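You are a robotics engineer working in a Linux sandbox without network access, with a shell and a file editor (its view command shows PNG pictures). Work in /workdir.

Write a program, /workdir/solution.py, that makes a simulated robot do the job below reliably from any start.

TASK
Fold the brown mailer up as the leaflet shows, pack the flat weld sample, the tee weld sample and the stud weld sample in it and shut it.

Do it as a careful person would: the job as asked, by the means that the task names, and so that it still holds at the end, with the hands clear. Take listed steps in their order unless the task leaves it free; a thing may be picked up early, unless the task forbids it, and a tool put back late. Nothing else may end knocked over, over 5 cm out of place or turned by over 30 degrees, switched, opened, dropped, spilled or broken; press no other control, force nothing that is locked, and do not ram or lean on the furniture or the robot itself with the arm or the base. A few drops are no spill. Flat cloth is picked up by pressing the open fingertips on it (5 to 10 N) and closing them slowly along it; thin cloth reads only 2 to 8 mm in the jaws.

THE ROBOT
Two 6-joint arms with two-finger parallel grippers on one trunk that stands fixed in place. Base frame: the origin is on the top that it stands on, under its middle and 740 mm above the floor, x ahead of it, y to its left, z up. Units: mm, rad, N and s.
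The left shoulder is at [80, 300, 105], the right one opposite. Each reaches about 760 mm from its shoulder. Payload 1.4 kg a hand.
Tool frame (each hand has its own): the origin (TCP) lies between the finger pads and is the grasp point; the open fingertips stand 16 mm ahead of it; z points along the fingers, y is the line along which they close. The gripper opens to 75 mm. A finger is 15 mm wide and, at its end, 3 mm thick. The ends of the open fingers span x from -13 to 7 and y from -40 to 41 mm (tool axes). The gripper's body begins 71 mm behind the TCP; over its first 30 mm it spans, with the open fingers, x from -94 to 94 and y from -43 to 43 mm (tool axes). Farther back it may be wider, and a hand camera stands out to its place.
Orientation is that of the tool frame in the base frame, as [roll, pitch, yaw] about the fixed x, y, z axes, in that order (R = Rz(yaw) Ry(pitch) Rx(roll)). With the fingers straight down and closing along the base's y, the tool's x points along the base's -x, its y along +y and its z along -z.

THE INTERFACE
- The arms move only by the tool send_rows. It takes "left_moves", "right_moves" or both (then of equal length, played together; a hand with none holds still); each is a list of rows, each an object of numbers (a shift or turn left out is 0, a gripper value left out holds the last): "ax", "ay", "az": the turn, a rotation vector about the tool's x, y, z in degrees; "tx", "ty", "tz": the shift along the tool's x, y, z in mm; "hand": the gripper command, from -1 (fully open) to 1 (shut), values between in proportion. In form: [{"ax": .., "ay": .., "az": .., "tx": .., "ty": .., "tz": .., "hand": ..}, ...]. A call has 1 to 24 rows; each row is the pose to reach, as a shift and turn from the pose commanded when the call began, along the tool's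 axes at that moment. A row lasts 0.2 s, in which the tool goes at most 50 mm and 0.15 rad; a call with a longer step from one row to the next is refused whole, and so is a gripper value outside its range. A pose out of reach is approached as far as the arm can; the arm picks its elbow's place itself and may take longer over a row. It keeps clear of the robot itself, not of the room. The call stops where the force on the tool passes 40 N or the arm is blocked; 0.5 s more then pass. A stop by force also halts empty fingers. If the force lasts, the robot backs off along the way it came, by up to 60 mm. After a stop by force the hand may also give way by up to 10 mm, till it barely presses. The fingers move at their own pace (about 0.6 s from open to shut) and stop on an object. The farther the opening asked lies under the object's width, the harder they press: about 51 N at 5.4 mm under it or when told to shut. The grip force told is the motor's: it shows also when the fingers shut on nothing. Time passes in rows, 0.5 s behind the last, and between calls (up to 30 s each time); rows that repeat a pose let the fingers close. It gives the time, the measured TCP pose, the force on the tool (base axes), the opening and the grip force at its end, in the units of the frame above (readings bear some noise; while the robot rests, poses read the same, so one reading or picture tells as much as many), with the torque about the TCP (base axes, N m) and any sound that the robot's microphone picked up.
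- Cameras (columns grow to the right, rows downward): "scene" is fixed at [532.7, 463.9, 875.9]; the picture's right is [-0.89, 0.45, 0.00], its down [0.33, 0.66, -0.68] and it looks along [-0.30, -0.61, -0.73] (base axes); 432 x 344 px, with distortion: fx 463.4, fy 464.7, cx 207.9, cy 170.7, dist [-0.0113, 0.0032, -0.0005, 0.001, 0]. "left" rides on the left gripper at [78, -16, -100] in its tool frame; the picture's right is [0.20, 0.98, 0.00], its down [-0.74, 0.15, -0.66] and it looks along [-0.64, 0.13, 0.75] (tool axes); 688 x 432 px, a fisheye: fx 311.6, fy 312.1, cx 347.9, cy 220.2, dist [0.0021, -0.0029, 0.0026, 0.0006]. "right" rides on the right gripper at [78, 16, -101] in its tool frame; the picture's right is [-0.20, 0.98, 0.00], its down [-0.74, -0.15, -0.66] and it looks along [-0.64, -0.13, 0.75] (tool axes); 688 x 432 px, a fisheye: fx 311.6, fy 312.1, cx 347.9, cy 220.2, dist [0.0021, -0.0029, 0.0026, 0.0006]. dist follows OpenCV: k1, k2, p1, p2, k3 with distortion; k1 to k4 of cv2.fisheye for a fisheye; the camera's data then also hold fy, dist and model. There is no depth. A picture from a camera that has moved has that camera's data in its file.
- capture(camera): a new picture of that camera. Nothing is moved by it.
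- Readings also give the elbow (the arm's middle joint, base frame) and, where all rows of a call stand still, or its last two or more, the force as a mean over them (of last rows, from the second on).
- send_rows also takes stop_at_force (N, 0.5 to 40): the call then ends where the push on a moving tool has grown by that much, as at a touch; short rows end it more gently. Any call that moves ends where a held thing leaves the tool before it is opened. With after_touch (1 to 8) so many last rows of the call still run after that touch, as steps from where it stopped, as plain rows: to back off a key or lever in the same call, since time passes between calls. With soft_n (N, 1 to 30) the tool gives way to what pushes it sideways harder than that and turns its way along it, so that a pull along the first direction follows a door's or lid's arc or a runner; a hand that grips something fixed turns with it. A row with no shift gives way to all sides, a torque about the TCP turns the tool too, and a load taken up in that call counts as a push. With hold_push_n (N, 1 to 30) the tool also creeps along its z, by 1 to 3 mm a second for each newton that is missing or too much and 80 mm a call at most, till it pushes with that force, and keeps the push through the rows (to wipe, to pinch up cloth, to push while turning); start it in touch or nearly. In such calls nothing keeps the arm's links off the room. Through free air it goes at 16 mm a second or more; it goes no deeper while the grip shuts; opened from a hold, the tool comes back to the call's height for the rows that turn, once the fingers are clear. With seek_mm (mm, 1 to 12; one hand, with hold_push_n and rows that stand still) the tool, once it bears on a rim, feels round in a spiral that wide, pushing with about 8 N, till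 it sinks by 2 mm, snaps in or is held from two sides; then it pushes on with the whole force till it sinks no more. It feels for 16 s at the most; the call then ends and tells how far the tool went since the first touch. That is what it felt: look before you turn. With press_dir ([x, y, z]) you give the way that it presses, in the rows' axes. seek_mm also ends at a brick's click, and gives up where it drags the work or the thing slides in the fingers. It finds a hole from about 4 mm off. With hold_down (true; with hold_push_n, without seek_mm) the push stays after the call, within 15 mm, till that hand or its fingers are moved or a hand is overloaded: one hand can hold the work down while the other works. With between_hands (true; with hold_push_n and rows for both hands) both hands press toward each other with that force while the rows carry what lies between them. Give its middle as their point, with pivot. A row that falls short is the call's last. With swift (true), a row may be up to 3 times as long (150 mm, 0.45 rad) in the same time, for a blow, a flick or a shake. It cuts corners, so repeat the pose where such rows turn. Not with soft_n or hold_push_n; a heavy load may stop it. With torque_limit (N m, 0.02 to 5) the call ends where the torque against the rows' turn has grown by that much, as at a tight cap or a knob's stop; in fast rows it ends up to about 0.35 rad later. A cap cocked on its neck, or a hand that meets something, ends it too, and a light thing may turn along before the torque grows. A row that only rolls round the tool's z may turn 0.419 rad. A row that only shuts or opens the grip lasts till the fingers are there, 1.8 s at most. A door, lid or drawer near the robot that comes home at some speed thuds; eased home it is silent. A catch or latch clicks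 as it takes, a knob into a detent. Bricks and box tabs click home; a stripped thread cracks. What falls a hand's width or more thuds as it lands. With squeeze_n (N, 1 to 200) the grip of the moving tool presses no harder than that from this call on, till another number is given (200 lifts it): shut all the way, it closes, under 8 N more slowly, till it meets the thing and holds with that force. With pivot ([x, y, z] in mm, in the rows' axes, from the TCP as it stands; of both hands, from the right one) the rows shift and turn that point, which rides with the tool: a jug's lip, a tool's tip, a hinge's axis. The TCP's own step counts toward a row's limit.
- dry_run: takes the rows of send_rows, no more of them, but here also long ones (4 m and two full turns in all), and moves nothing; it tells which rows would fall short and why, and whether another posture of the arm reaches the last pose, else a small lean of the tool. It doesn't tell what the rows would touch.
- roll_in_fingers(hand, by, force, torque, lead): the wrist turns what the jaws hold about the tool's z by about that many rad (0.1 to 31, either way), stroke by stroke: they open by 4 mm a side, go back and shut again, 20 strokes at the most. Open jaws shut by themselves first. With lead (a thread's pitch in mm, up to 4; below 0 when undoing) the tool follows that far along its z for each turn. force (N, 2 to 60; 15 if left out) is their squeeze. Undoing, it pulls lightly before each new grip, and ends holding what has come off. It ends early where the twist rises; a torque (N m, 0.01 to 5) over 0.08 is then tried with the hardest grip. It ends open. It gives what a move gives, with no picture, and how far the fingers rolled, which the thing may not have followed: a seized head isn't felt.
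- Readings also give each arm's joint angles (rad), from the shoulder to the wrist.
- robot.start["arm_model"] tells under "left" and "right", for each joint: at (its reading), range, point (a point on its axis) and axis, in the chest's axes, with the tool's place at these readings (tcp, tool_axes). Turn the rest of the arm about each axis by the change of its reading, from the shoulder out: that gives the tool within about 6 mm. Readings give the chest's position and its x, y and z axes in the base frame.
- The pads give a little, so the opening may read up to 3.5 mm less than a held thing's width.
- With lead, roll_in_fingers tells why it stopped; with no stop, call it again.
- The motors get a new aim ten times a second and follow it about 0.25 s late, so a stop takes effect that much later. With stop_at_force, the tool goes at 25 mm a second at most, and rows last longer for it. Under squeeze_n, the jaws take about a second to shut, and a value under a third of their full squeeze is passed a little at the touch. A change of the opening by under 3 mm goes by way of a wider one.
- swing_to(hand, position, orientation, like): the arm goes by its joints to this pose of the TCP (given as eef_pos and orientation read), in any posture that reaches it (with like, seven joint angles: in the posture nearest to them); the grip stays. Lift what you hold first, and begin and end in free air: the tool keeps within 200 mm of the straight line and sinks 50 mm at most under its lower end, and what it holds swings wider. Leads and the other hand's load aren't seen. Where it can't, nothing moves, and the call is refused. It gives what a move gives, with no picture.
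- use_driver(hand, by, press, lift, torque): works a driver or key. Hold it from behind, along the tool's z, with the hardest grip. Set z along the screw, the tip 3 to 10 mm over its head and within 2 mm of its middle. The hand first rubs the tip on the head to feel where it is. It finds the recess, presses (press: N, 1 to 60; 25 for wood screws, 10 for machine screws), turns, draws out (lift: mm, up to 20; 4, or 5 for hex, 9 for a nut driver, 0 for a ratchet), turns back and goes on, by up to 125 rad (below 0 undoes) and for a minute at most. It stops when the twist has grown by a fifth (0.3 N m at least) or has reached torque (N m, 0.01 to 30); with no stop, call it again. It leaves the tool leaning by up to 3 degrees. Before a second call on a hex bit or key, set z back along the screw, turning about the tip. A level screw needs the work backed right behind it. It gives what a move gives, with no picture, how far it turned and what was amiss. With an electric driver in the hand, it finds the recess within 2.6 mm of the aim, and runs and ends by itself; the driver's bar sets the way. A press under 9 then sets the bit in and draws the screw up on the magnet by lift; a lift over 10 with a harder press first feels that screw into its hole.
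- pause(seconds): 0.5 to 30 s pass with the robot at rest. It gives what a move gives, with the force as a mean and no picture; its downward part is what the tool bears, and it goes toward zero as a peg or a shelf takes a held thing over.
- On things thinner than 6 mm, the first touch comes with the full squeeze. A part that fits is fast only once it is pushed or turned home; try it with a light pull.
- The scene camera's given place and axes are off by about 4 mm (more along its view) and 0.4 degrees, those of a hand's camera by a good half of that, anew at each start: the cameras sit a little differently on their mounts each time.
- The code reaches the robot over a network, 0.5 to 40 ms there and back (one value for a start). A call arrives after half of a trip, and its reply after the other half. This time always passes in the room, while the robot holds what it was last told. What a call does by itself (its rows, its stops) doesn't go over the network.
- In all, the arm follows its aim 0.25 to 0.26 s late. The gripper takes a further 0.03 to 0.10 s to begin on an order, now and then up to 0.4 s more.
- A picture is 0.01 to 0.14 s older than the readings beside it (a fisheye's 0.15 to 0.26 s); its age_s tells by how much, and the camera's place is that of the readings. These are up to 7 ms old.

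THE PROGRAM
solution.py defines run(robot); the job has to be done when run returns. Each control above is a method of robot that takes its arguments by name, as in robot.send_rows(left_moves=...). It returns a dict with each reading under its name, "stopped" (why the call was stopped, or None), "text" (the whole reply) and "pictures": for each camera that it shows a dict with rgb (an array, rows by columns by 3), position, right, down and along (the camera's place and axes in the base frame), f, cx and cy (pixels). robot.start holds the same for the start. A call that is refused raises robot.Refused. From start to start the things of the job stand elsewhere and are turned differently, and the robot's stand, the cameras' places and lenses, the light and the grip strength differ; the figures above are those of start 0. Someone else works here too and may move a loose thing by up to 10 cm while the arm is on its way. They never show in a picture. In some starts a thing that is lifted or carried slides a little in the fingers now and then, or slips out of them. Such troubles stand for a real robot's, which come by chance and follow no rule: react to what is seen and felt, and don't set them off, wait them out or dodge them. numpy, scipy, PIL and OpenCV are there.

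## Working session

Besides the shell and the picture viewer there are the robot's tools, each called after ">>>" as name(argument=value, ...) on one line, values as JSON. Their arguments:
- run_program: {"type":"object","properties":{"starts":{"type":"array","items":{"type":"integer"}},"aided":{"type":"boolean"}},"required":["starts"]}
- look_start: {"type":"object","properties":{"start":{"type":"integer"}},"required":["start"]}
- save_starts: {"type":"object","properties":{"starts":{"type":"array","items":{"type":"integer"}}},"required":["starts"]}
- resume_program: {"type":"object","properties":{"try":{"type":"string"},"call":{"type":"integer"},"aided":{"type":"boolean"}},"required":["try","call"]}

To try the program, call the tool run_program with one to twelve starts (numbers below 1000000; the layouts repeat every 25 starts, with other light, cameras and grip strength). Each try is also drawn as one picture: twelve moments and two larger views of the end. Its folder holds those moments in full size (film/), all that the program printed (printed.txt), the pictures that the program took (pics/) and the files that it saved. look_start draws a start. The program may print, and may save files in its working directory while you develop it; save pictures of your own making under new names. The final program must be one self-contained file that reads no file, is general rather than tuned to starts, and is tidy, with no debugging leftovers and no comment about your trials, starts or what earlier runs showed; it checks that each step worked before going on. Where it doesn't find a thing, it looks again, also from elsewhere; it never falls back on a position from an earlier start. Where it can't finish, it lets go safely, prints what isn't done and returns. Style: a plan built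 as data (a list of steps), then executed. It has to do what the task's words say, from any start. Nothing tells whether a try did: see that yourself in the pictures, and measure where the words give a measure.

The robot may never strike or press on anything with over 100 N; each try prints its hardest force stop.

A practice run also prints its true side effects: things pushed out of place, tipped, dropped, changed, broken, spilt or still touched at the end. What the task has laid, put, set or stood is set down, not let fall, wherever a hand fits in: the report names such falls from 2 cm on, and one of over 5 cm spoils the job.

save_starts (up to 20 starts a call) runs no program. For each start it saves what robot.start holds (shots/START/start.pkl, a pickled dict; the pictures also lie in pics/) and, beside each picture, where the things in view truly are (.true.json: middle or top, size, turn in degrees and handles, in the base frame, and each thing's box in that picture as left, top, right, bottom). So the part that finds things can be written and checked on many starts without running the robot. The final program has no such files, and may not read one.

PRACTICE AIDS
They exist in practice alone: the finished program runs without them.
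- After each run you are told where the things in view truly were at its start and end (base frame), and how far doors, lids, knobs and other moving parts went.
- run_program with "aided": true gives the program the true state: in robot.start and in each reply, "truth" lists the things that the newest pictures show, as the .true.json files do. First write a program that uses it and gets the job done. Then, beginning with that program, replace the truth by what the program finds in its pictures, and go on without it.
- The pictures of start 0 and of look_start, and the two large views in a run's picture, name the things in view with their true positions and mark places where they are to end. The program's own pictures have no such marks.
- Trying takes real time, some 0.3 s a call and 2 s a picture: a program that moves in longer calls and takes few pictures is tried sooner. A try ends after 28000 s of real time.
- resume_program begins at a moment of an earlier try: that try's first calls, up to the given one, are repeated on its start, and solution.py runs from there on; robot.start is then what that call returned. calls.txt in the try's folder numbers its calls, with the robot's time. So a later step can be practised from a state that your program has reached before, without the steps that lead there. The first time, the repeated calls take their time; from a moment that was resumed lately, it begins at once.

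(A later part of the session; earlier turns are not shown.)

```bash
cd /workdir; dev/s 150
```

```text
--- 055_start15
693 r 155,105,133 e 1,-2,-2 F 0,-1,2 w35.6 
695 look r 128/140 d -1,0,0 front:86/90 
696 r 145,101,124 e 1,-2,-2 F 3,6,-1 w35.6 
697 r 145,101,124 e 0,0,0 F 3,6,0 w35.6 
698 r 117,98,102 e 0,-4,-1 F 2,5,-1 w35.6 
699 r 117,53,109 e -2,-4,1 F 3,6,-1 w35.3 wing+=24 
700 r 103,47,107 e -2,-5,3 F 1,-4,0 w51.5 wing+=55 
701 r 76,55,107 e -2,0,4 F 3,-3,0 w57.8 wing+=100 
702 r 54,50,107 e 0,1,1 F 2,7,0 w25.4 lid=3 wing+=138 
703 wait wing+=142
704 r 94,49,107 e 0,4,0 F -1,5,0 w56.1 lid=-1 wing+=83 
705 r 141,49,144 e -1,6,0 F -2,-4,-1 w56.1 
707 look r 105/114 d -1,-1,0 front:87/90 
== 707 ('fold_wing', 'right', '+') t=1218
708 l -55,-51,44 e -1,-1,0 F -4,-3,-5 w2.6 
709 l -55,-51,44 e -3,-1,2 F -5,-2,-2 w29.4 
710 l -55,-51,99 e 1,1,1 F 1,-1,-1 w29.4 
== 710 ('unpin', 'left') t=1221
711 l -55,-51,130 e -1,2,3 F -4,-4,-3 w29.4 
712 l -327,64,140 e -4,-5,5 F -1,2,2 w29.4 
# route r 28 rows margin 6, 0.6s
714 r 26,-53,90 e 3,-4,2 F 4,-2,-3 w60.1 
716 look r 204/225 d 0,1,-1 front:85/90 
717 r 24,-56,40 e 1,-1,3 F 1,1,3 w42.2 
718 r 24,-55,40 e 0,1,2 F 6,-3,0 w3.0 
719 r 24,-51,40 e 1,-1,2 F 6,-6,-1 w3.0 
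720 r 24,-51,40 e 1,-1,2 F 2,-3,1 w2.6 
721 r 24,-54,40 e -1,1,2 F -5,3,5 w2.6 M245,-2,-73 
722 r 25,-53,40 e 0,1,1 F 3,-3,-2 w49.8 
723 r 25,-53,90 e -3,3,-3 F -1,1,-1 w49.8 
== 723 ('drag', (240, 0, 290)) t=1245
724 r 25,-53,200 e -2,-1,-2 F 0,1,-3 w49.8 
726 r 36,80,212 e 1,1,-1 F 0,-5,-2 w44.9 
728 look r 160/169 d -1,1,0 
729 r 36,80,213 e 0,1,-1 F 1,-4,-2 w44.9 
730 r 19,59,154 e -1,-4,2 F 1,6,5 w34.0 lid=2 tuck=110 
731 r 19,8,138 e -3,1,6 F 1,5,6 w31.7 back=91 lid=17 
732 r 20,-10,114 e -8,8,12 F 1,6,8 w35.3 M242,-2,-74 lid=26 tuck=120 top-=85 inner-=94 
733 r 20,-14,84 e -11,14,17 F 0,2,8 w52.5 tuck=127 top-=91 inner-=89 
734 r 20,-15,66 e -10,15,18 F 7,-1,17 w70.6 M230,-6,-74 tuck=118 
735 r 20,-15,66 e -8,13,13 F 5,-1,21 w71.0 tuck=121 
737 r 20,-15,74 e -9,16,12 F 2,0,4 w70.6 tuck=118 
739 r 20,-3,130 e -4,8,0 F -1,0,-2 w69.6 M219,-9,-76 lid=12 tuck=75 
739 r 20,-3,130 e -4,8,0 F -1,0,-2 w69.6 
741 look r FAILED 29/173 d 24,8,3 back:82/91 lid:90/12 tuck:90/75 wing+:90/83 wing-:90/84 top-:81/90 inner-:99/89 
742 r 42,-2,169 e 1,4,-3 F 0,0,-4 w69.6 
744 look r FAILED 31/180 d 24,8,3 back:82/91 lid:90/10 tuck:90/74 wing+:90/83 wing-:90/84 top-:81/90 inner-:99/89 
746 look s 43/44 d 2,1,-1 back:82/91 lid:90/10 tuck:90/74 wing+:90/83 wing-:90/84 top-:81/90 inner-:99/89 
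748 look r FAILED 41/223 d 2,1,-1 back:82/91 lid:90/10 tuck:90/74 wing+:90/83 wing-:90/84 top-:81/90 inner-:99/89 
TROUBLE the mailer isn't where it was
== 748 trouble t=1293
```

```bash
cd /workdir; ls; wc -l src/* dev/*; ls runs | tail -8; ls runs/055_start15 runs/055_start15/film | head -60; ls runs/055_start15/pics | tail
```

```text
__pycache__
dev
pics
runs
shots
solution.py
src
start0
    91 src/a_geom.py
    91 src/b_box.py
   139 src/c_arm.py
   224 src/d_rig.py
    68 src/e_view.py
   401 src/f_eyes.py
    17 src/f_samples.py
   449 src/g_job.py
    42 src/h_pack.py
    76 src/i_shut.py
    21 dev/body.py
    33 dev/cam.py
    19 dev/cheat.py
   111 dev/devtail.py
     4 dev/ed.py
    47 dev/expP.py
    32 dev/expR.py
    31 dev/fake
    59 dev/fake2
    59 dev/fit0.py
    23 dev/fit1.py
   109 dev/free028.pkl
   389 dev/g_job_047.py
    20 dev/geo.py
    16 dev/geo2.py
    22 dev/kfit.py
    36 dev/kin.py
     3 dev/last
    87 dev/lib0.py
    19 dev/lift_back.txt
     2 dev/log
     3 dev/mk
     3 dev/mk2
    11 dev/mont
    14 dev/off.py
    29 dev/ol.py
     4 dev/s
    13 dev/truepic.py
  2817 total
048_start15
049_start15
050_start15
051_start15
052_start15
053_start15
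054_start15
055_start15
runs/055_start15:
calls.txt
film
film.png
log.txt
marks.pkl
pics
printed.txt
shots.pkl
solution.py

runs/055_start15/film:
00_1183s.png
01_1183s.png
02_1247s.png
03_1247s.png
04_1247s.png
05_1247s.png
06_1292s.png
07_1292s.png
08_1292s.png
09_1292s.png
10_1293s.png
11_1293s.png
798_right.json
798_right.png
811_right.json
811_right.png
814_right.json
814_right.png
816_scene.json
816_scene.png
818_right.json
818_right.png
```

```bash
cd /workdir; cat src/a_geom.py src/b_box.py src/c_arm.py
```

```text
"""Fold a roll-end mailer, pack three weld samples in it and shut it."""
import re
from copy import copy
from functools import cached_property
from types import SimpleNamespace

import cv2
import numpy as np
from scipy.ndimage import maximum_filter1d
from scipy.sparse.csgraph import dijkstra
from scipy.spatial import ConvexHull
from scipy.spatial.transform import Rotation

UP = np.array([0.0, 0.0, 1.0])
HANDS = ("left", "right")


class Trouble(Exception):
    """A step did not work."""


# ---------------------------------------------------------------- geometry

def sind(a):
    return np.sin(np.radians(a))


def cosd(a):
    return np.cos(np.radians(a))


def unit(v):
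    v = np.asarray(v, float)
    return v / np.linalg.norm(v)


def rotation(vector):
    return cv2.Rodrigues(np.asarray(vector, float))[0]


def turn_of(matrix):
    return Rotation.from_matrix(matrix).as_rotvec()


def rigid(matrix=np.eye(3), point=(0, 0, 0)):
    out = np.eye(4)
    out[:3, :3], out[:3, 3] = matrix, point
    return out


def shift(x=0.0, y=0.0, z=0.0):
    return rigid(point=(x, y, z))


def turn(axis, degrees, about=(0, 0, 0)):
    matrix = rotation(unit(axis) * np.radians(degrees))
    return rigid(matrix, about - matrix @ about)


def pose(point, z, x):
    """The frame at a point with the given z axis and its x axis as near to x as can be."""
    z = unit(z)
    x = unit(x - z * np.dot(x, z))
    return rigid(np.column_stack([x, np.cross(z, x), z]), point)


def planar(x, y, yaw):
    return shift(x, y) @ turn(UP, yaw)


def inverse(frame):
    return rigid(frame[:3, :3].T, -frame[:3, :3].T @ frame[:3, 3])


def apply(frame, points):
    return np.asarray(points, float) @ frame[:3, :3].T + frame[:3, 3]


def between(a, b, part):
    matrix = a[:3, :3] @ rotation(turn_of(a[:3, :3].T @ b[:3, :3]) * part)
    return rigid(matrix, a[:3, 3] + (b[:3, 3] - a[:3, 3]) * part)


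def apart(a, b):
    """Distance in mm and angle in degrees between two frames."""
    return np.linalg.norm(a[:3, 3] - b[:3, 3]), np.degrees(np.linalg.norm(turn_of(a[:3, :3].T @ b[:3, :3])))


def wrap(degrees, period=360):
    return (degrees + period / 2) % period - period / 2


# ---------------------------------------------------------------- the mailer
# Mailer frame: origin under the middle of the floor panel, y toward the lid, z up.

CARD = 3.0


def mirrored(half):
    return half + [(-x, y) for x, y in reversed(half)]


def make_panels():
    """name: (parent, point on the crease, outward direction, outline), all in the flat blank."""
    ear = [(85, 110.4), (108, 109.2), (133, 95), (133, 59), (129, 54.4), (85, 54.4)]
    panels = {
        "floor": (None, (0, 0), (1, 0), mirrored([(88.2, -51.6), (88.2, 51.5)])),
        "front": ("floor", (0, -51.6), (0, -1), mirrored(
            [(3.5, -104), (8, -107.6), (9.5, -112.8), (86, -112.8), (86, -51.6)])),
        "back": ("floor", (0, 51.5), (0, 1), mirrored([(86, 51.5), (86, 112.4)])),
        "lid": ("back", (0, 112.4), (0, 1), mirrored([(78.5, 112.4), (78.5, 212)])),
        "tuck": ("lid", (0, 212), (0, 1), mirrored(
            [(73.3, 212), (73.3, 248), (70.6, 258), (63.3, 265.3), (53.3, 268)])),
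    }
    for side, sign in (("+", 1), ("-", -1)):
        for name, parent, x, y, outline in (
                ("wing", "lid", 77.1, 171, [(77.1, 115), (92, 119), (104, 127), (118, 141), (129.6, 157),
                                            (129.4, 186), (82, 205), (77.1, 205)]),
                ("back ear", "back", 85, 82, ear),
                ("front ear", "front", 85, -82, [(x, -y) for x, y in ear]),
                ("outer", "floor", 88.2, 0, [(88.2, -52.6), (149.3, -52.6), (149.3, 52.6), (88.2, 52.6)]),
                ("top", "outer" + side, 149.3, 0, [(149.3, -50), (156.2, -50), (156.2, 50), (149.3, 50)]),
                ("inner", "top" + side, 156.2, 0, [(156.2, -49.5), (215.5, -46.5), (215.5, -9), (218.5, -8),
                                                   (218.5, 8), (215.5, 9), (215.5, 46.5), (156.2, 49.5)])):
            panels[name + side] = (parent, (sign * x, y), (sign, 0), [(sign * a, b) for a, b in outline])
    return panels


PANELS = make_panels()
HULLS = {name: ConvexHull(panel[3]).equations for name, panel in PANELS.items()}
HINGES = [name for name in PANELS if name != "floor"]
# Crease frames: x away from the crease along the flat panel, y along the crease, z out of the inner face.
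CREASE = {name: pose((*point, CARD / 2), UP, np.array([*out, 0.0])) for name, (_, point, out, _) in PANELS.items()}


def fold(degrees):
    """A fold about a crease, in that crease's frame."""
    c, s = cosd(degrees), sind(degrees)
    return np.array([[c, 0, -s, 0], [0, 1, 0, 0], [s, 0, c, 0], [0, 0, 0, 1]])


def lineage(name):
    """The creases that a panel hangs on."""
    return [] if name == "floor" else [name] + lineage(PANELS[name][0])


class Mailer:
    """Where the mailer lies and how far each crease is folded."""

    def __init__(self, place=(0, 0, 0), angles=None):
        self.place = np.array(place, float)
        self.angles = dict.fromkeys(HINGES, 0.0) | (angles or {})
        self.frame = planar(*self.place)
        self.moved = {"floor": self.frame}
        for name in HINGES:
            self.moved[name] = self.flap(name) @ inverse(CREASE[name])
        self.panels = np.array(list(self.moved.values()))  # from the flat blank to where each panel now is

    def but(self, angles):
        return Mailer(self.place, self.angles | angles)

    def crease(self, name):
        """The crease's frame, fixed to the parent panel."""
        return self.moved[PANELS[name][0]] @ CREASE[name]

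    def flap(self, name):
        """The crease's frame, fixed to the panel itself."""
        return self.crease(name) @ fold(self.angles[name])

    def distances(self, spheres, touched=()):
        """How far spheres (x, y, z, radius) stay from each raised panel that doesn't hang on a touched crease."""
        out = {}
        for name, frame in self.moved.items():
            if name in self.raised and not set(lineage(name)) & set(touched):
                flat = apply(inverse(frame), spheres[:, :3])
                beside = (flat[:, :2] @ HULLS[name][:, :2].T + HULLS[name][:, 2]).max(1).clip(0)
                out[name] = (np.hypot(beside, flat[:, 2] - CARD / 2) - spheres[:, 3]).min() - CARD / 2
        return out

    @cached_property
    def raised(self):
        return {name for name, frame in self.moved.items() if max(PANELS[name][3] @ frame[2, :2]) + frame[2, 3] > 12}

# ---------------------------------------------------------------- the arms
# All hand poses are those of the point between the fingertips, with the tool's axes.

JOINTS = [0, 1, 3, 4, 5, 6]
FINGERTIP = shift(1.5, 0, 16)
HALF_TURN = turn(UP, 180)
STRAIGHT_ELBOW = 0.45
STIFFNESS = np.array([300, 450, 450, 11, 12, 11.0])  # N m / rad, of the joints' servos
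FLEX = np.array([0, 0.5, 0, 10, 10, 10]) / 1000  # rad / N m, unseen by the motors
POLE = np.array([(0, 0, 20, 50), (0, 0, 60, 40)] + [(0, 0, z, 20) for z in range(100, 600, 30)], float)


def hand_spheres(width, side):
    """The hand as spheres (x, y, z, radius) in the tool frame."""
    spheres = [(-80, 0, -102, 15), (10, 4 * side, -118, 8), (35, 8 * side, -113, 8), (58, 12 * side, -108, 8),
               (81, 16 * side, -103, 16)]
    spheres += [(-44, 0, z, 31) for z in (-110, -140, -172)] + [(x, 0, -76, 18) for x in (-5, -42, -78)]
    for sign in (-1, 1):
        spheres += [(x, sign * max(32, width / 2 + 20), -74, 17) for x in (-5, -42, -78)]
        spheres += [(x, sign * (width / 2 + r - 2), z, r) for x, z, r in (
            (4, 13, 3), (-2, 13, 3), (3, 5, 4), (-7, 5, 4), (2, -7, 6), (-15, -7, 6), (0, -24, 9), (-26, -24, 9),
            (-3, -45, 13), (-28, -45, 13), (-50, -50, 11))]
    return np.array(spheres, float)


def clearance(a, b):
    return (np.linalg.norm(a[:, None, :3] - b[None, :, :3], axis=2) - a[:, None, 3] - b[None, :, 3]).min()


class Arm:
    """One arm's kinematics, with the errors of its joints and its footing that the pictures have shown."""

    def __init__(self, start, name):
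        model, chest = start["arm_model"][name], np.array(start["chest position"])
        self.name, self.side = name, 1 if name == "right" else -1
        self.home = np.array(model["at"])[JOINTS]
        self.range = np.array(model["range"])[JOINTS]
        self.range[2, 0] = STRAIGHT_ELBOW
        self.points = np.array(model["point"])[JOINTS] + chest
        self.axes = np.array([unit(axis) for axis in np.array(model["axis"])[JOINTS]])
        u, _, v = np.linalg.svd(np.array(model["tool_axes"]).T)
        self.tool = rigid(u @ v, np.array(model["tcp"]) + chest)
        self.offsets, self.footing = np.zeros(6), np.eye(4)
        self.trim, self.load = np.zeros(6), POLE[:0]
        self.joints = self.home
        self.read(start)
        self.commanded, self.goal = self.tcp, self.tip()

    def read(self, reply):
        name = self.name
        self.tcp = rigid(Rotation.from_euler("xyz", reply[name + "_orientation"]).as_matrix(),
                         reply[name + "_eef_pos"])
        self.joints = self.solve(self.tcp, np.array(reply[name + "_joint angles"])[JOINTS])[0]
        self.width = reply[name + "_width"]
        self.force = np.array(reply[name + "_contact_force"])

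    def chain(self, q):
        """The tool frame, and each joint's point and axis."""
        matrix, offset, points, axes = np.eye(3), np.zeros(3), [], []
        for point, axis, angle in zip(self.points, self.axes, q - self.home):
            points.append(matrix @ point + offset)
            axes.append(matrix @ axis)
            matrix = matrix @ rotation(axis * angle)
            offset = points[-1] - matrix @ point
        return rigid(matrix, offset) @ self.tool, np.array(points), np.array(axes)

    def solve(self, tcp, q, slack=0.4, stiff=200):
        """Joint angles near q, and up to some slack past their ends, for a tool frame; and the error left."""
        low, high = self.range[:, 0] - slack, self.range[:, 1] + slack
        low[2] = self.range[2, 0]
        for _ in range(60):
            now, points, axes = self.chain(q)
            error = np.r_[tcp[:3, 3] - now[:3, 3], stiff * turn_of(tcp[:3, :3] @ now[:3, :3].T)]
            jacobian = np.vstack([np.cross(axes, now[:3, 3] - points).T, stiff * axes.T])
            free = np.ones(6, bool)
            for _ in range(2):
                step = (jacobian * free).T @ np.linalg.solve(jacobian * free @ jacobian.T + 9 * np.eye(6), error)
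                free &= ~((q <= low) & (step < 0) | (q >= high) & (step > 0))
            if np.abs(step).max() < 1e-4:
                break
            q = np.clip(q + step * min(1, 0.4 / np.abs(step).max()), low, high)
        return q, error

    def within(self, q):
        return np.clip(q, self.range[:, 0] + 0.012, self.range[:, 1] - 0.012)

    def sag(self, q):
        """How far the links' weight bends the joints beyond their readings."""
        tcp, points, axes = self.chain(q)
        masses = ((1.3, points[1:3].mean(0), 2), (1.0, points[2:4].mean(0), 3), (0.45, points[3:5].mean(0), 4),
                  (0.4, points[5], 5), (0.8, apply(tcp, (-35, 0, -80)), 6))
        torque = np.zeros(6)
        for mass, middle, n in masses:
            torque[:n] -= 9.81e-3 * mass * np.cross(axes[:n], middle - points[:n])[:, 2]
        return FLEX * torque

    def tip(self, q=None):
        """Where the fingertips truly are at these readings."""
        q = self.joints if q is None else q
        return self.footing @ self.chain(q + self.offsets + self.sag(q))[0] @ FINGERTIP

    def readings_for(self, tip):
        """The readings at which the fingertips are at a pose, and the room left to the joints' ends."""
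        tcp, q = inverse(self.footing) @ tip @ inverse(FINGERTIP), self.home.copy()
        away = tcp[:3, 3] - 200 * tcp[:3, 2] - self.points[0]
        q[0] = self.axes[0, 2] * np.arctan2(away[1], away[0])
        now, _, axes = self.chain(q)
        q[5] = np.clip(turn_of(tcp[:3, :3] @ now[:3, :3].T) @ axes[5], -2, 2)
        q, error = self.solve(tcp, q)
        q = q - self.offsets - self.sag(q)
        return q, min(*(q - self.range[:, 0]), *(self.range[:, 1] - q), 0.5 - np.linalg.norm(error) / 2)

    def nearest(self, tip, q):
        """Readings near q for a pose, the hand leaning where a joint is at its end; and how far they miss it."""
        bend = self.offsets + self.sag(q)
        true = copy(self)
        true.home, true.tool = self.home - bend, self.tool @ FINGERTIP
        q, error = true.solve(inverse(self.footing) @ tip, self.within(q), -0.012, 15)
        return q, np.linalg.norm(error[:3])

    def lean_for(self, q, point, force):
        """How far the command has to lead the joints for the hand to push with a force at a point."""
        _, points, axes = self.chain(q)
        return np.cross(axes, point - points) @ force / 1000 / STIFFNESS

    def spheres(self, q=None, width=None):
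        """The whole arm as spheres."""
        tcp, points, axes = self.chain((self.joints if q is None else q) + self.offsets)
        tcp, points = self.footing @ tcp, apply(self.footing, points)
        hand = np.vstack([self.load, hand_spheres(self.width if width is None else width, self.side)])
        motor = axes[4] * np.sign((points[4] - points[5]) @ axes[4])
        wrist = points[4] - motor * ((points[4] - points[5]) @ motor)
        links = [(*(wrist + 55 * motor), 34), (*(wrist + 82 * motor), 34), (*points[3], 46),
                 (*((points[3] + wrist + 50 * motor) / 2), 36), (*points[2], 48)]
        links += [(*(points[2] + (points[3] - points[2]) * part), 38) for part in (0.2, 0.4, 0.6, 0.8)]
        links += [(*(points[1] + (points[2] - points[1]) * part), 36) for part in (0.8, 0.6, 0.4, 0.2)]
        links += [(*points[1], 48), (*points[0][:2], 40, 45)]
        return np.vstack([np.c_[apply(tcp, hand[:, :3]), hand[:, 3]], links])
```

```bash
cd /workdir; cat src/d_rig.py src/e_view.py
```

```text
# ---------------------------------------------------------------- moving

ROW_MM, ROW_DEGREES = 42, 7.5
GIVE = 0.12  # mm / N, of the links and pads
NO_PUSH = np.zeros(3)
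OVER = 90  # mm, the height at which the fingertips pass over the work


def other(hand):
    return HANDS[hand == "left"]


class Rig:
    """Moves the fingertips to poses in the base frame."""

    def __init__(self, robot):
        self.robot = robot
        self.arms = {hand: Arm(robot.start, hand) for hand in HANDS}
        self.push = dict.fromkeys(HANDS, NO_PUSH)
        self.sounds = []
        self.mailer = Mailer()
        self.random = np.random.default_rng(0)

    def take(self, reply):
        for arm in self.arms.values():
            arm.read(reply)
        self.sounds += re.findall(r"\w+", str(reply.get("heard", "")))
        return reply

    def spheres(self):
        return np.vstack([POLE] + [arm.spheres() for arm in self.arms.values()])

    def send(self, hand, frames, widths=None, **options):
        """Plays tool frames, one a row, with one opening or one for each. Gives why that ended early, or None."""
        arm = self.arms[hand]
        rows = []
        for before, frame, width in zip([arm.commanded] + frames, frames, np.broadcast_to(widths, len(frames))):
            mm, degrees = apart(before, frame)
            n = int(max(mm / 48, degrees / 8.3)) + 1
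            rows += [(between(before, frame, (i + 1) / n), width) for i in range(n)]
        for first in range(0, len(rows), 24):
            moves = []
            for frame, width in rows[first:first + 24]:
                step = inverse(arm.commanded) @ frame
                values = np.r_[step[:3, 3], np.degrees(turn_of(step[:3, :3]))]
                moves.append(dict(zip(("tx", "ty", "tz", "ax", "ay", "az"), values.tolist())))
                if width is not None:
                    moves[-1]["hand"] = float(1 - np.clip(width, 0, 75) / 37.5)
            reply = self.take(self.robot.send_rows(**{hand + "_moves": moves}, **options))
            arm.commanded = frame
            stop = reply["stopped"] or next((str(value) for key, value in reply.items() if "reach" in key), None)
            if reply["stopped"]:
                self.resume(other(hand))
            if stop and "left the tool" in stop and not len(arm.load):
                arm.commanded = arm.tcp
                done = first + int(re.search(r"row (\d+)", stop).group(1)) - 1
                return self.send(hand, *map(list, zip(*rows[done:])), **options)
            if stop:
                arm.commanded, arm.goal, arm.trim, self.push[hand] = arm.tcp, arm.tip(), np.zeros(6), NO_PUSH
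                return stop
        return None

    def resume(self, hand):
        """A stop also ends the other hand's push, so that is taken up again."""
        arm, push = self.arms[hand], self.push[hand]
        arm.commanded, self.push[hand] = arm.tcp, NO_PUSH
        if push.any():
            self.move(hand, [arm.goal], push=push)

    def command(self, hand, tip, push, near):
        """The joint command for the fingertips to be at a pose and push with a force."""
        arm = self.arms[hand]
        q, miss = arm.nearest(shift(*(GIVE * push)) @ tip, near)
        if miss > 15:
            raise Trouble("a pose is out of the %s arm's reach" % hand)
        return arm.within(q + arm.trim + arm.lean_for(q, tip[:3, 3], push))

    def move(self, hand, tips, widths=None, push=NO_PUSH, mm=30, degrees=6, rest=0, **options):
        """Goes in straight lines through poses; the push is reached at the first of them."""
        arm = self.arms[hand]
        rows, q, push = [], arm.joints, np.asarray(push, float)
        for tip, width in zip(tips, np.broadcast_to(widths, len(tips))):
            distance, angle = apart(arm.goal, tip)
            n = int(max(distance / mm, angle / degrees, np.linalg.norm(push - self.push[hand]) / 7)) + 1
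            for part in np.arange(1, n + 1) / n:
                q = self.command(hand, between(arm.goal, tip, part), self.push[hand] * (1 - part) + push * part, q)
                rows.append((arm.chain(q)[0], width))
            arm.goal, self.push[hand] = tip, push
        return self.send(hand, *map(list, zip(*rows, *rows[-1:] * rest)), **options)

    def grip(self, hand, width, squeeze=200):
        """Works the jaws where the hand stands. Gives the opening."""
        arm = self.arms[hand]
        self.send(hand, [arm.commanded] * 2, width, squeeze_n=squeeze)
        return arm.width

    def settle(self, hand, mm=2):
        """Leads the command until the soft joints have the fingertips at their goal."""
        arm = self.arms[hand]
        for _ in range(3):
            error = arm.nearest(arm.goal, arm.joints)[0] - arm.joints
            if max(apart(arm.tip(), arm.tip(arm.joints + error))) < mm:
                break
            arm.trim = np.clip(arm.trim + 0.75 * error, -0.08, 0.08)
            self.move(hand, [arm.goal], push=self.push[hand], rest=1)

    def rise(self, hand, height, width=None):
        """Straight up till the fingertips have that height."""
        arm = self.arms[hand]
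        if self.push[hand].any():
            self.move(hand, [shift(z=8) @ arm.goal])
        arm.trim = np.zeros(6)
        if arm.goal[2, 3] < height - 8:
            self.move(hand, [shift(z=height - arm.goal[2, 3]) @ arm.goal], width)

    def margin(self, hand, q, width, others=POLE, touched=()):
        """The room left in a posture: to other things, to the arm's own root, to the table and to the mailer."""
        spheres = self.arms[hand].spheres(q, width)
        return min(clearance(spheres, others), clearance(spheres[:-13], spheres[-5:]) - 15,
                   10 + min(z - radius for _, _, z, radius in spheres[:-1] if radius > 14),
                   *self.mailer.distances(spheres, touched).values())

    def route(self, hand, last, over, width):
        """Joint angles, one set a row, on a clear way to a posture that keeps the fingertips above a height."""
        arm = self.arms[hand]
        first = arm.solve(arm.commanded, arm.joints)[0]
        others = np.vstack([POLE, self.arms[other(hand)].spheres()])
        floor = min(over, arm.tip(first)[2, 3], arm.tip(last)[2, 3])

        ends = [(q, self.margin(hand, q, width, others) - 2) for q in (first, last)]

        def margin(q):
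            wanted = min(22, *(room + 30 * np.abs(q - end)[:3].max() for end, room in ends))
            return min(self.margin(hand, q, width, others), arm.tip(q)[2, 3] - floor + 35) - wanted

        def rows(a, b):
            tips = [arm.tip(q) for q in np.linspace(a, b, 5)]
            mm, degrees = 4 * np.max(list(map(apart, tips, tips[1:])), 0)
            return list(np.linspace(a, b, int(max(mm / ROW_MM, degrees / ROW_DEGREES)) + 2)[1:])

        if all(margin(q) > 0 for q in rows(first, last)):
            return rows(first, last)
        along = np.linspace(first, last, 5)
        vias = [arm.nearest(shift(*(unit((arm.tip(q)[:3, 3] - arm.points[0]) * (1, 1, 0)) * out + up * UP))
                            @ arm.tip(q), q)[0] for q in along for out, up in ((-120, 30), (-60, 30), (0, 60), (80, 40))]
        vias += list(arm.within(np.repeat(along, 20, 0) + self.random.normal(0, (0.25, 0.3, 0.35, 0.3, 0.3, 0.3), (100, 6))))
        for enough in (0, -8, -16):
            nodes = np.array([first, last] + [q for q in vias if margin(q) > enough + 3])
            lengths = np.linalg.norm((nodes[:, None] - nodes) * (1, 1, 1, 0.5, 0.5, 0.3), axis=2) ** 1.2 + 0.1
            clear = set()
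            for _ in range(150):
                before, way = dijkstra(lengths, indices=1, return_predecessors=True)[1], [0]
                while before[way[-1]] >= 0:
                    way.append(before[way[-1]])
                if way[-1] != 1:
                    break
                for a, b in zip(way, way[1:]):
                    if (a, b) not in clear and not all(margin(q) > enough for q in rows(nodes[a], nodes[b])):
                        lengths[a, b] = lengths[b, a] = 0
                        break
                    clear.add((a, b))
                else:
                    return [q for a, b in zip(way, way[1:]) for q in rows(nodes[a], nodes[b])]
        raise Trouble("there is no clear way for the %s hand" % hand)

    def travel(self, hand, tip, width=None, over=OVER, push=NO_PUSH):
        """Goes by the joints to a pose, with the fingertips kept above the work on the way."""
        arm = self.arms[hand]
        for extra in (0, 30, 60):
            self.rise(hand, over + extra)
            arm.trim, self.push[hand] = np.zeros(6), NO_PUSH
            last = arm.nearest(shift(z=max(0, over - tip[2, 3])) @ tip, arm.readings_for(tip)[0])[0]
            way = self.route(hand, last, over + extra, max(arm.width, width or 0))
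            arm.goal = arm.tip(last)
            stop = self.send(hand, [arm.chain(q)[0] for q in way], width, squeeze_n=200)
            if not stop or apart(arm.tip(), arm.tip(last))[0] < 25:
                break
        else:
            raise Trouble("the %s hand was stopped on its way: %s" % (hand, stop))
        if apart(arm.goal, tip)[0] > 1 or push.any():
            self.move(hand, [tip], push=push)

    def make_way(self, hand, tips, swept=POLE[:0]):
        """Swings the other arm aside, as far as these poses and further swept spheres need it."""
        arm, idle = self.arms[hand], self.arms[other(hand)]
        needed = [arm.within(arm.readings_for(tip)[0]) for tip in tips]
        needed += [arm.joints + (needed[0] - arm.joints) * part for part in (0.33, 0.67)]
        taken = np.vstack([arm.spheres(q, 75) for q in needed] + [swept])
        if clearance(idle.spheres()[:-5], taken) > 70 or self.push[idle.name].any():
            return
        for degrees in range(5, 90, 16):
            out = apply(turn(UP, -degrees * idle.side), (1, 0, 0))
            aside = pose(idle.points[0] * (1, 1, 0) + 270 * out + 140 * UP, 0.2 * out - UP, -out)
            if clearance(idle.spheres(idle.readings_for(aside)[0])[:-5], taken) > 80:
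                break
        self.travel(idle.name, aside, over=130)

    def wait(self, seconds):
        self.take(self.robot.pause(seconds=seconds))

    def room(self, hand, tips, touched=HINGES, width=20):
        """How well an arm can take these poses: the least margin of its joints (rad / 100) and to obstacles (mm)."""
        arm, least, before = self.arms[hand], np.inf, None
        fixed = np.vstack([POLE, [(*self.arms[other(hand)].points[0][:2], z, 72) for z in (50, 110, 170)]])
        for tip in tips:
            q, room = arm.readings_for(tip)
            if room < -0.3 or before is not None and np.abs(q - before).max() > 2.6:
                return -99
            least, before = min(least, 100 * room + 4, self.margin(hand, q, width, fixed, touched)), q
        return least

    def choose(self, ways, hands=HANDS, touched=HINGES, width=20):
        """From ways, which map keys to poses, the better ones first: a hand, a key and the hand's way round."""
        tried = []
        for key, tips in ways.items():
            tried += [(self.room(hand, [tip @ flip for tip in tips], touched, width), hand, key, flip)
                      for hand in hands for flip in (np.eye(4), HALF_TURN)]
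            room, *best = max(tried, key=lambda option: option[0])
            if room > 12:
                break
        if room < -8:
            raise Trouble("neither arm has room for this step")
        return best

# ---------------------------------------------------------------- pictures

class View:
    """A picture, its lens and the spheres that may block it. Points are given in the camera's axes: right, down, along."""

    def __init__(self, picture, blockers=POLE):
        self.blockers = blockers
        self.rgb = picture["rgb"].astype(np.float32)
        self.focus = np.array([picture["f"], picture["fy"]])
        self.middle = np.array([picture["cx"], picture["cy"]])
        self.bend, self.fisheye = picture["dist"], picture["model"] == "fisheye"
        axes = np.array([picture["right"], picture["down"], picture["along"]]).T
        u, _, v = np.linalg.svd(axes)
        self.given = rigid(u @ v, picture["position"])
        self.grey = self.rgb.mean(2)
        self.level = np.log(self.grey + 6)
        self.slopes = {}
        warmth = cv2.GaussianBlur(3 * self.rgb[..., 0] - 2 * self.rgb[..., 2], (0, 0), 1)
        dark = (warmth < 0.68 * np.percentile(self.grey, 70)).astype(np.uint8)
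        dark = cv2.morphologyEx(dark, cv2.MORPH_OPEN, np.ones((9, 9) if self.fisheye else (4, 4), np.uint8))
        self.usable = 1 - cv2.dilate(dark, np.ones((9, 9), np.uint8)).astype(np.float32)

    def pixels(self, points):
        x, y, z = np.moveaxis(points, -1, 0)
        k = self.bend
        if self.fisheye:
            off = np.hypot(x, y) + 1e-9
            angle = np.arctan2(off, z)
            square = np.minimum(angle ** 2, 2)
            scale = angle * (1 + square * (k[0] + square * (k[1] + square * (k[2] + square * k[3])))) / off
            u, v = x * scale, y * scale
        else:
            x, y = x / np.maximum(z, 1), y / np.maximum(z, 1)
            square = np.minimum(x * x + y * y, 2)
            scale = 1 + square * (k[0] + square * (k[1] + square * k[4]))
            u = x * scale + 2 * k[2] * x * y + k[3] * (square + 2 * x * x)
            v = y * scale + k[2] * (square + 2 * y * y) + 2 * k[3] * x * y
        return np.stack([u, v], -1) * self.focus + self.middle

    @staticmethod
    def sample(image, pixels):
        """An image's values at pixels, zero outside it."""
        flat = pixels.reshape(-1, 2).astype(np.float32)
        grid = np.resize(flat, (len(flat) // 512 + 1, 512, 2))
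        values = cv2.remap(image, grid, None, cv2.INTER_LINEAR).reshape(-1, *image.shape[2:])
        return values[:len(flat)].reshape(*pixels.shape[:-1], *image.shape[2:])

    def slope(self, pixels, normals, blur):
        """The step in log brightness at pixels, across lines with these normals."""
        if blur not in self.slopes:
            smooth = cv2.GaussianBlur(self.level, (0, 0), blur)
            self.slopes[blur] = np.dstack(np.gradient(smooth)[::-1]) * 2.5 * np.hypot(blur, 1)
        return (self.sample(self.slopes[blur], pixels) * normals).sum(-1)

    def fingertip(self, near):
        """The pixel of the fingertip's end near a pixel, or None where it doesn't stand out."""
        left, top = np.round(near - 20).astype(int)
        patch = cv2.resize(cv2.GaussianBlur(self.grey, (0, 0), 0.7)[top:top + 41, left:left + 41], None, fx=4, fy=4)
        finger, behind = np.percentile(patch[110:], 8), np.median(patch[:80])
        _, labels, sizes, _ = cv2.connectedComponentsWithStats((patch < (finger + behind) / 2).astype(np.uint8))
        if behind < 1.5 * finger or len(sizes) < 2:
            return None
        rows, columns = np.nonzero(labels == 1 + sizes[1:, cv2.CC_STAT_AREA].argmax())
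        end = rows < rows.min() + 12
        if rows.min() < 8 or np.ptp(columns[end]) > 56:
            return None
        return (np.array([columns[end].mean(), rows.min()]) - 1.5) / 4 + (left, top)
```

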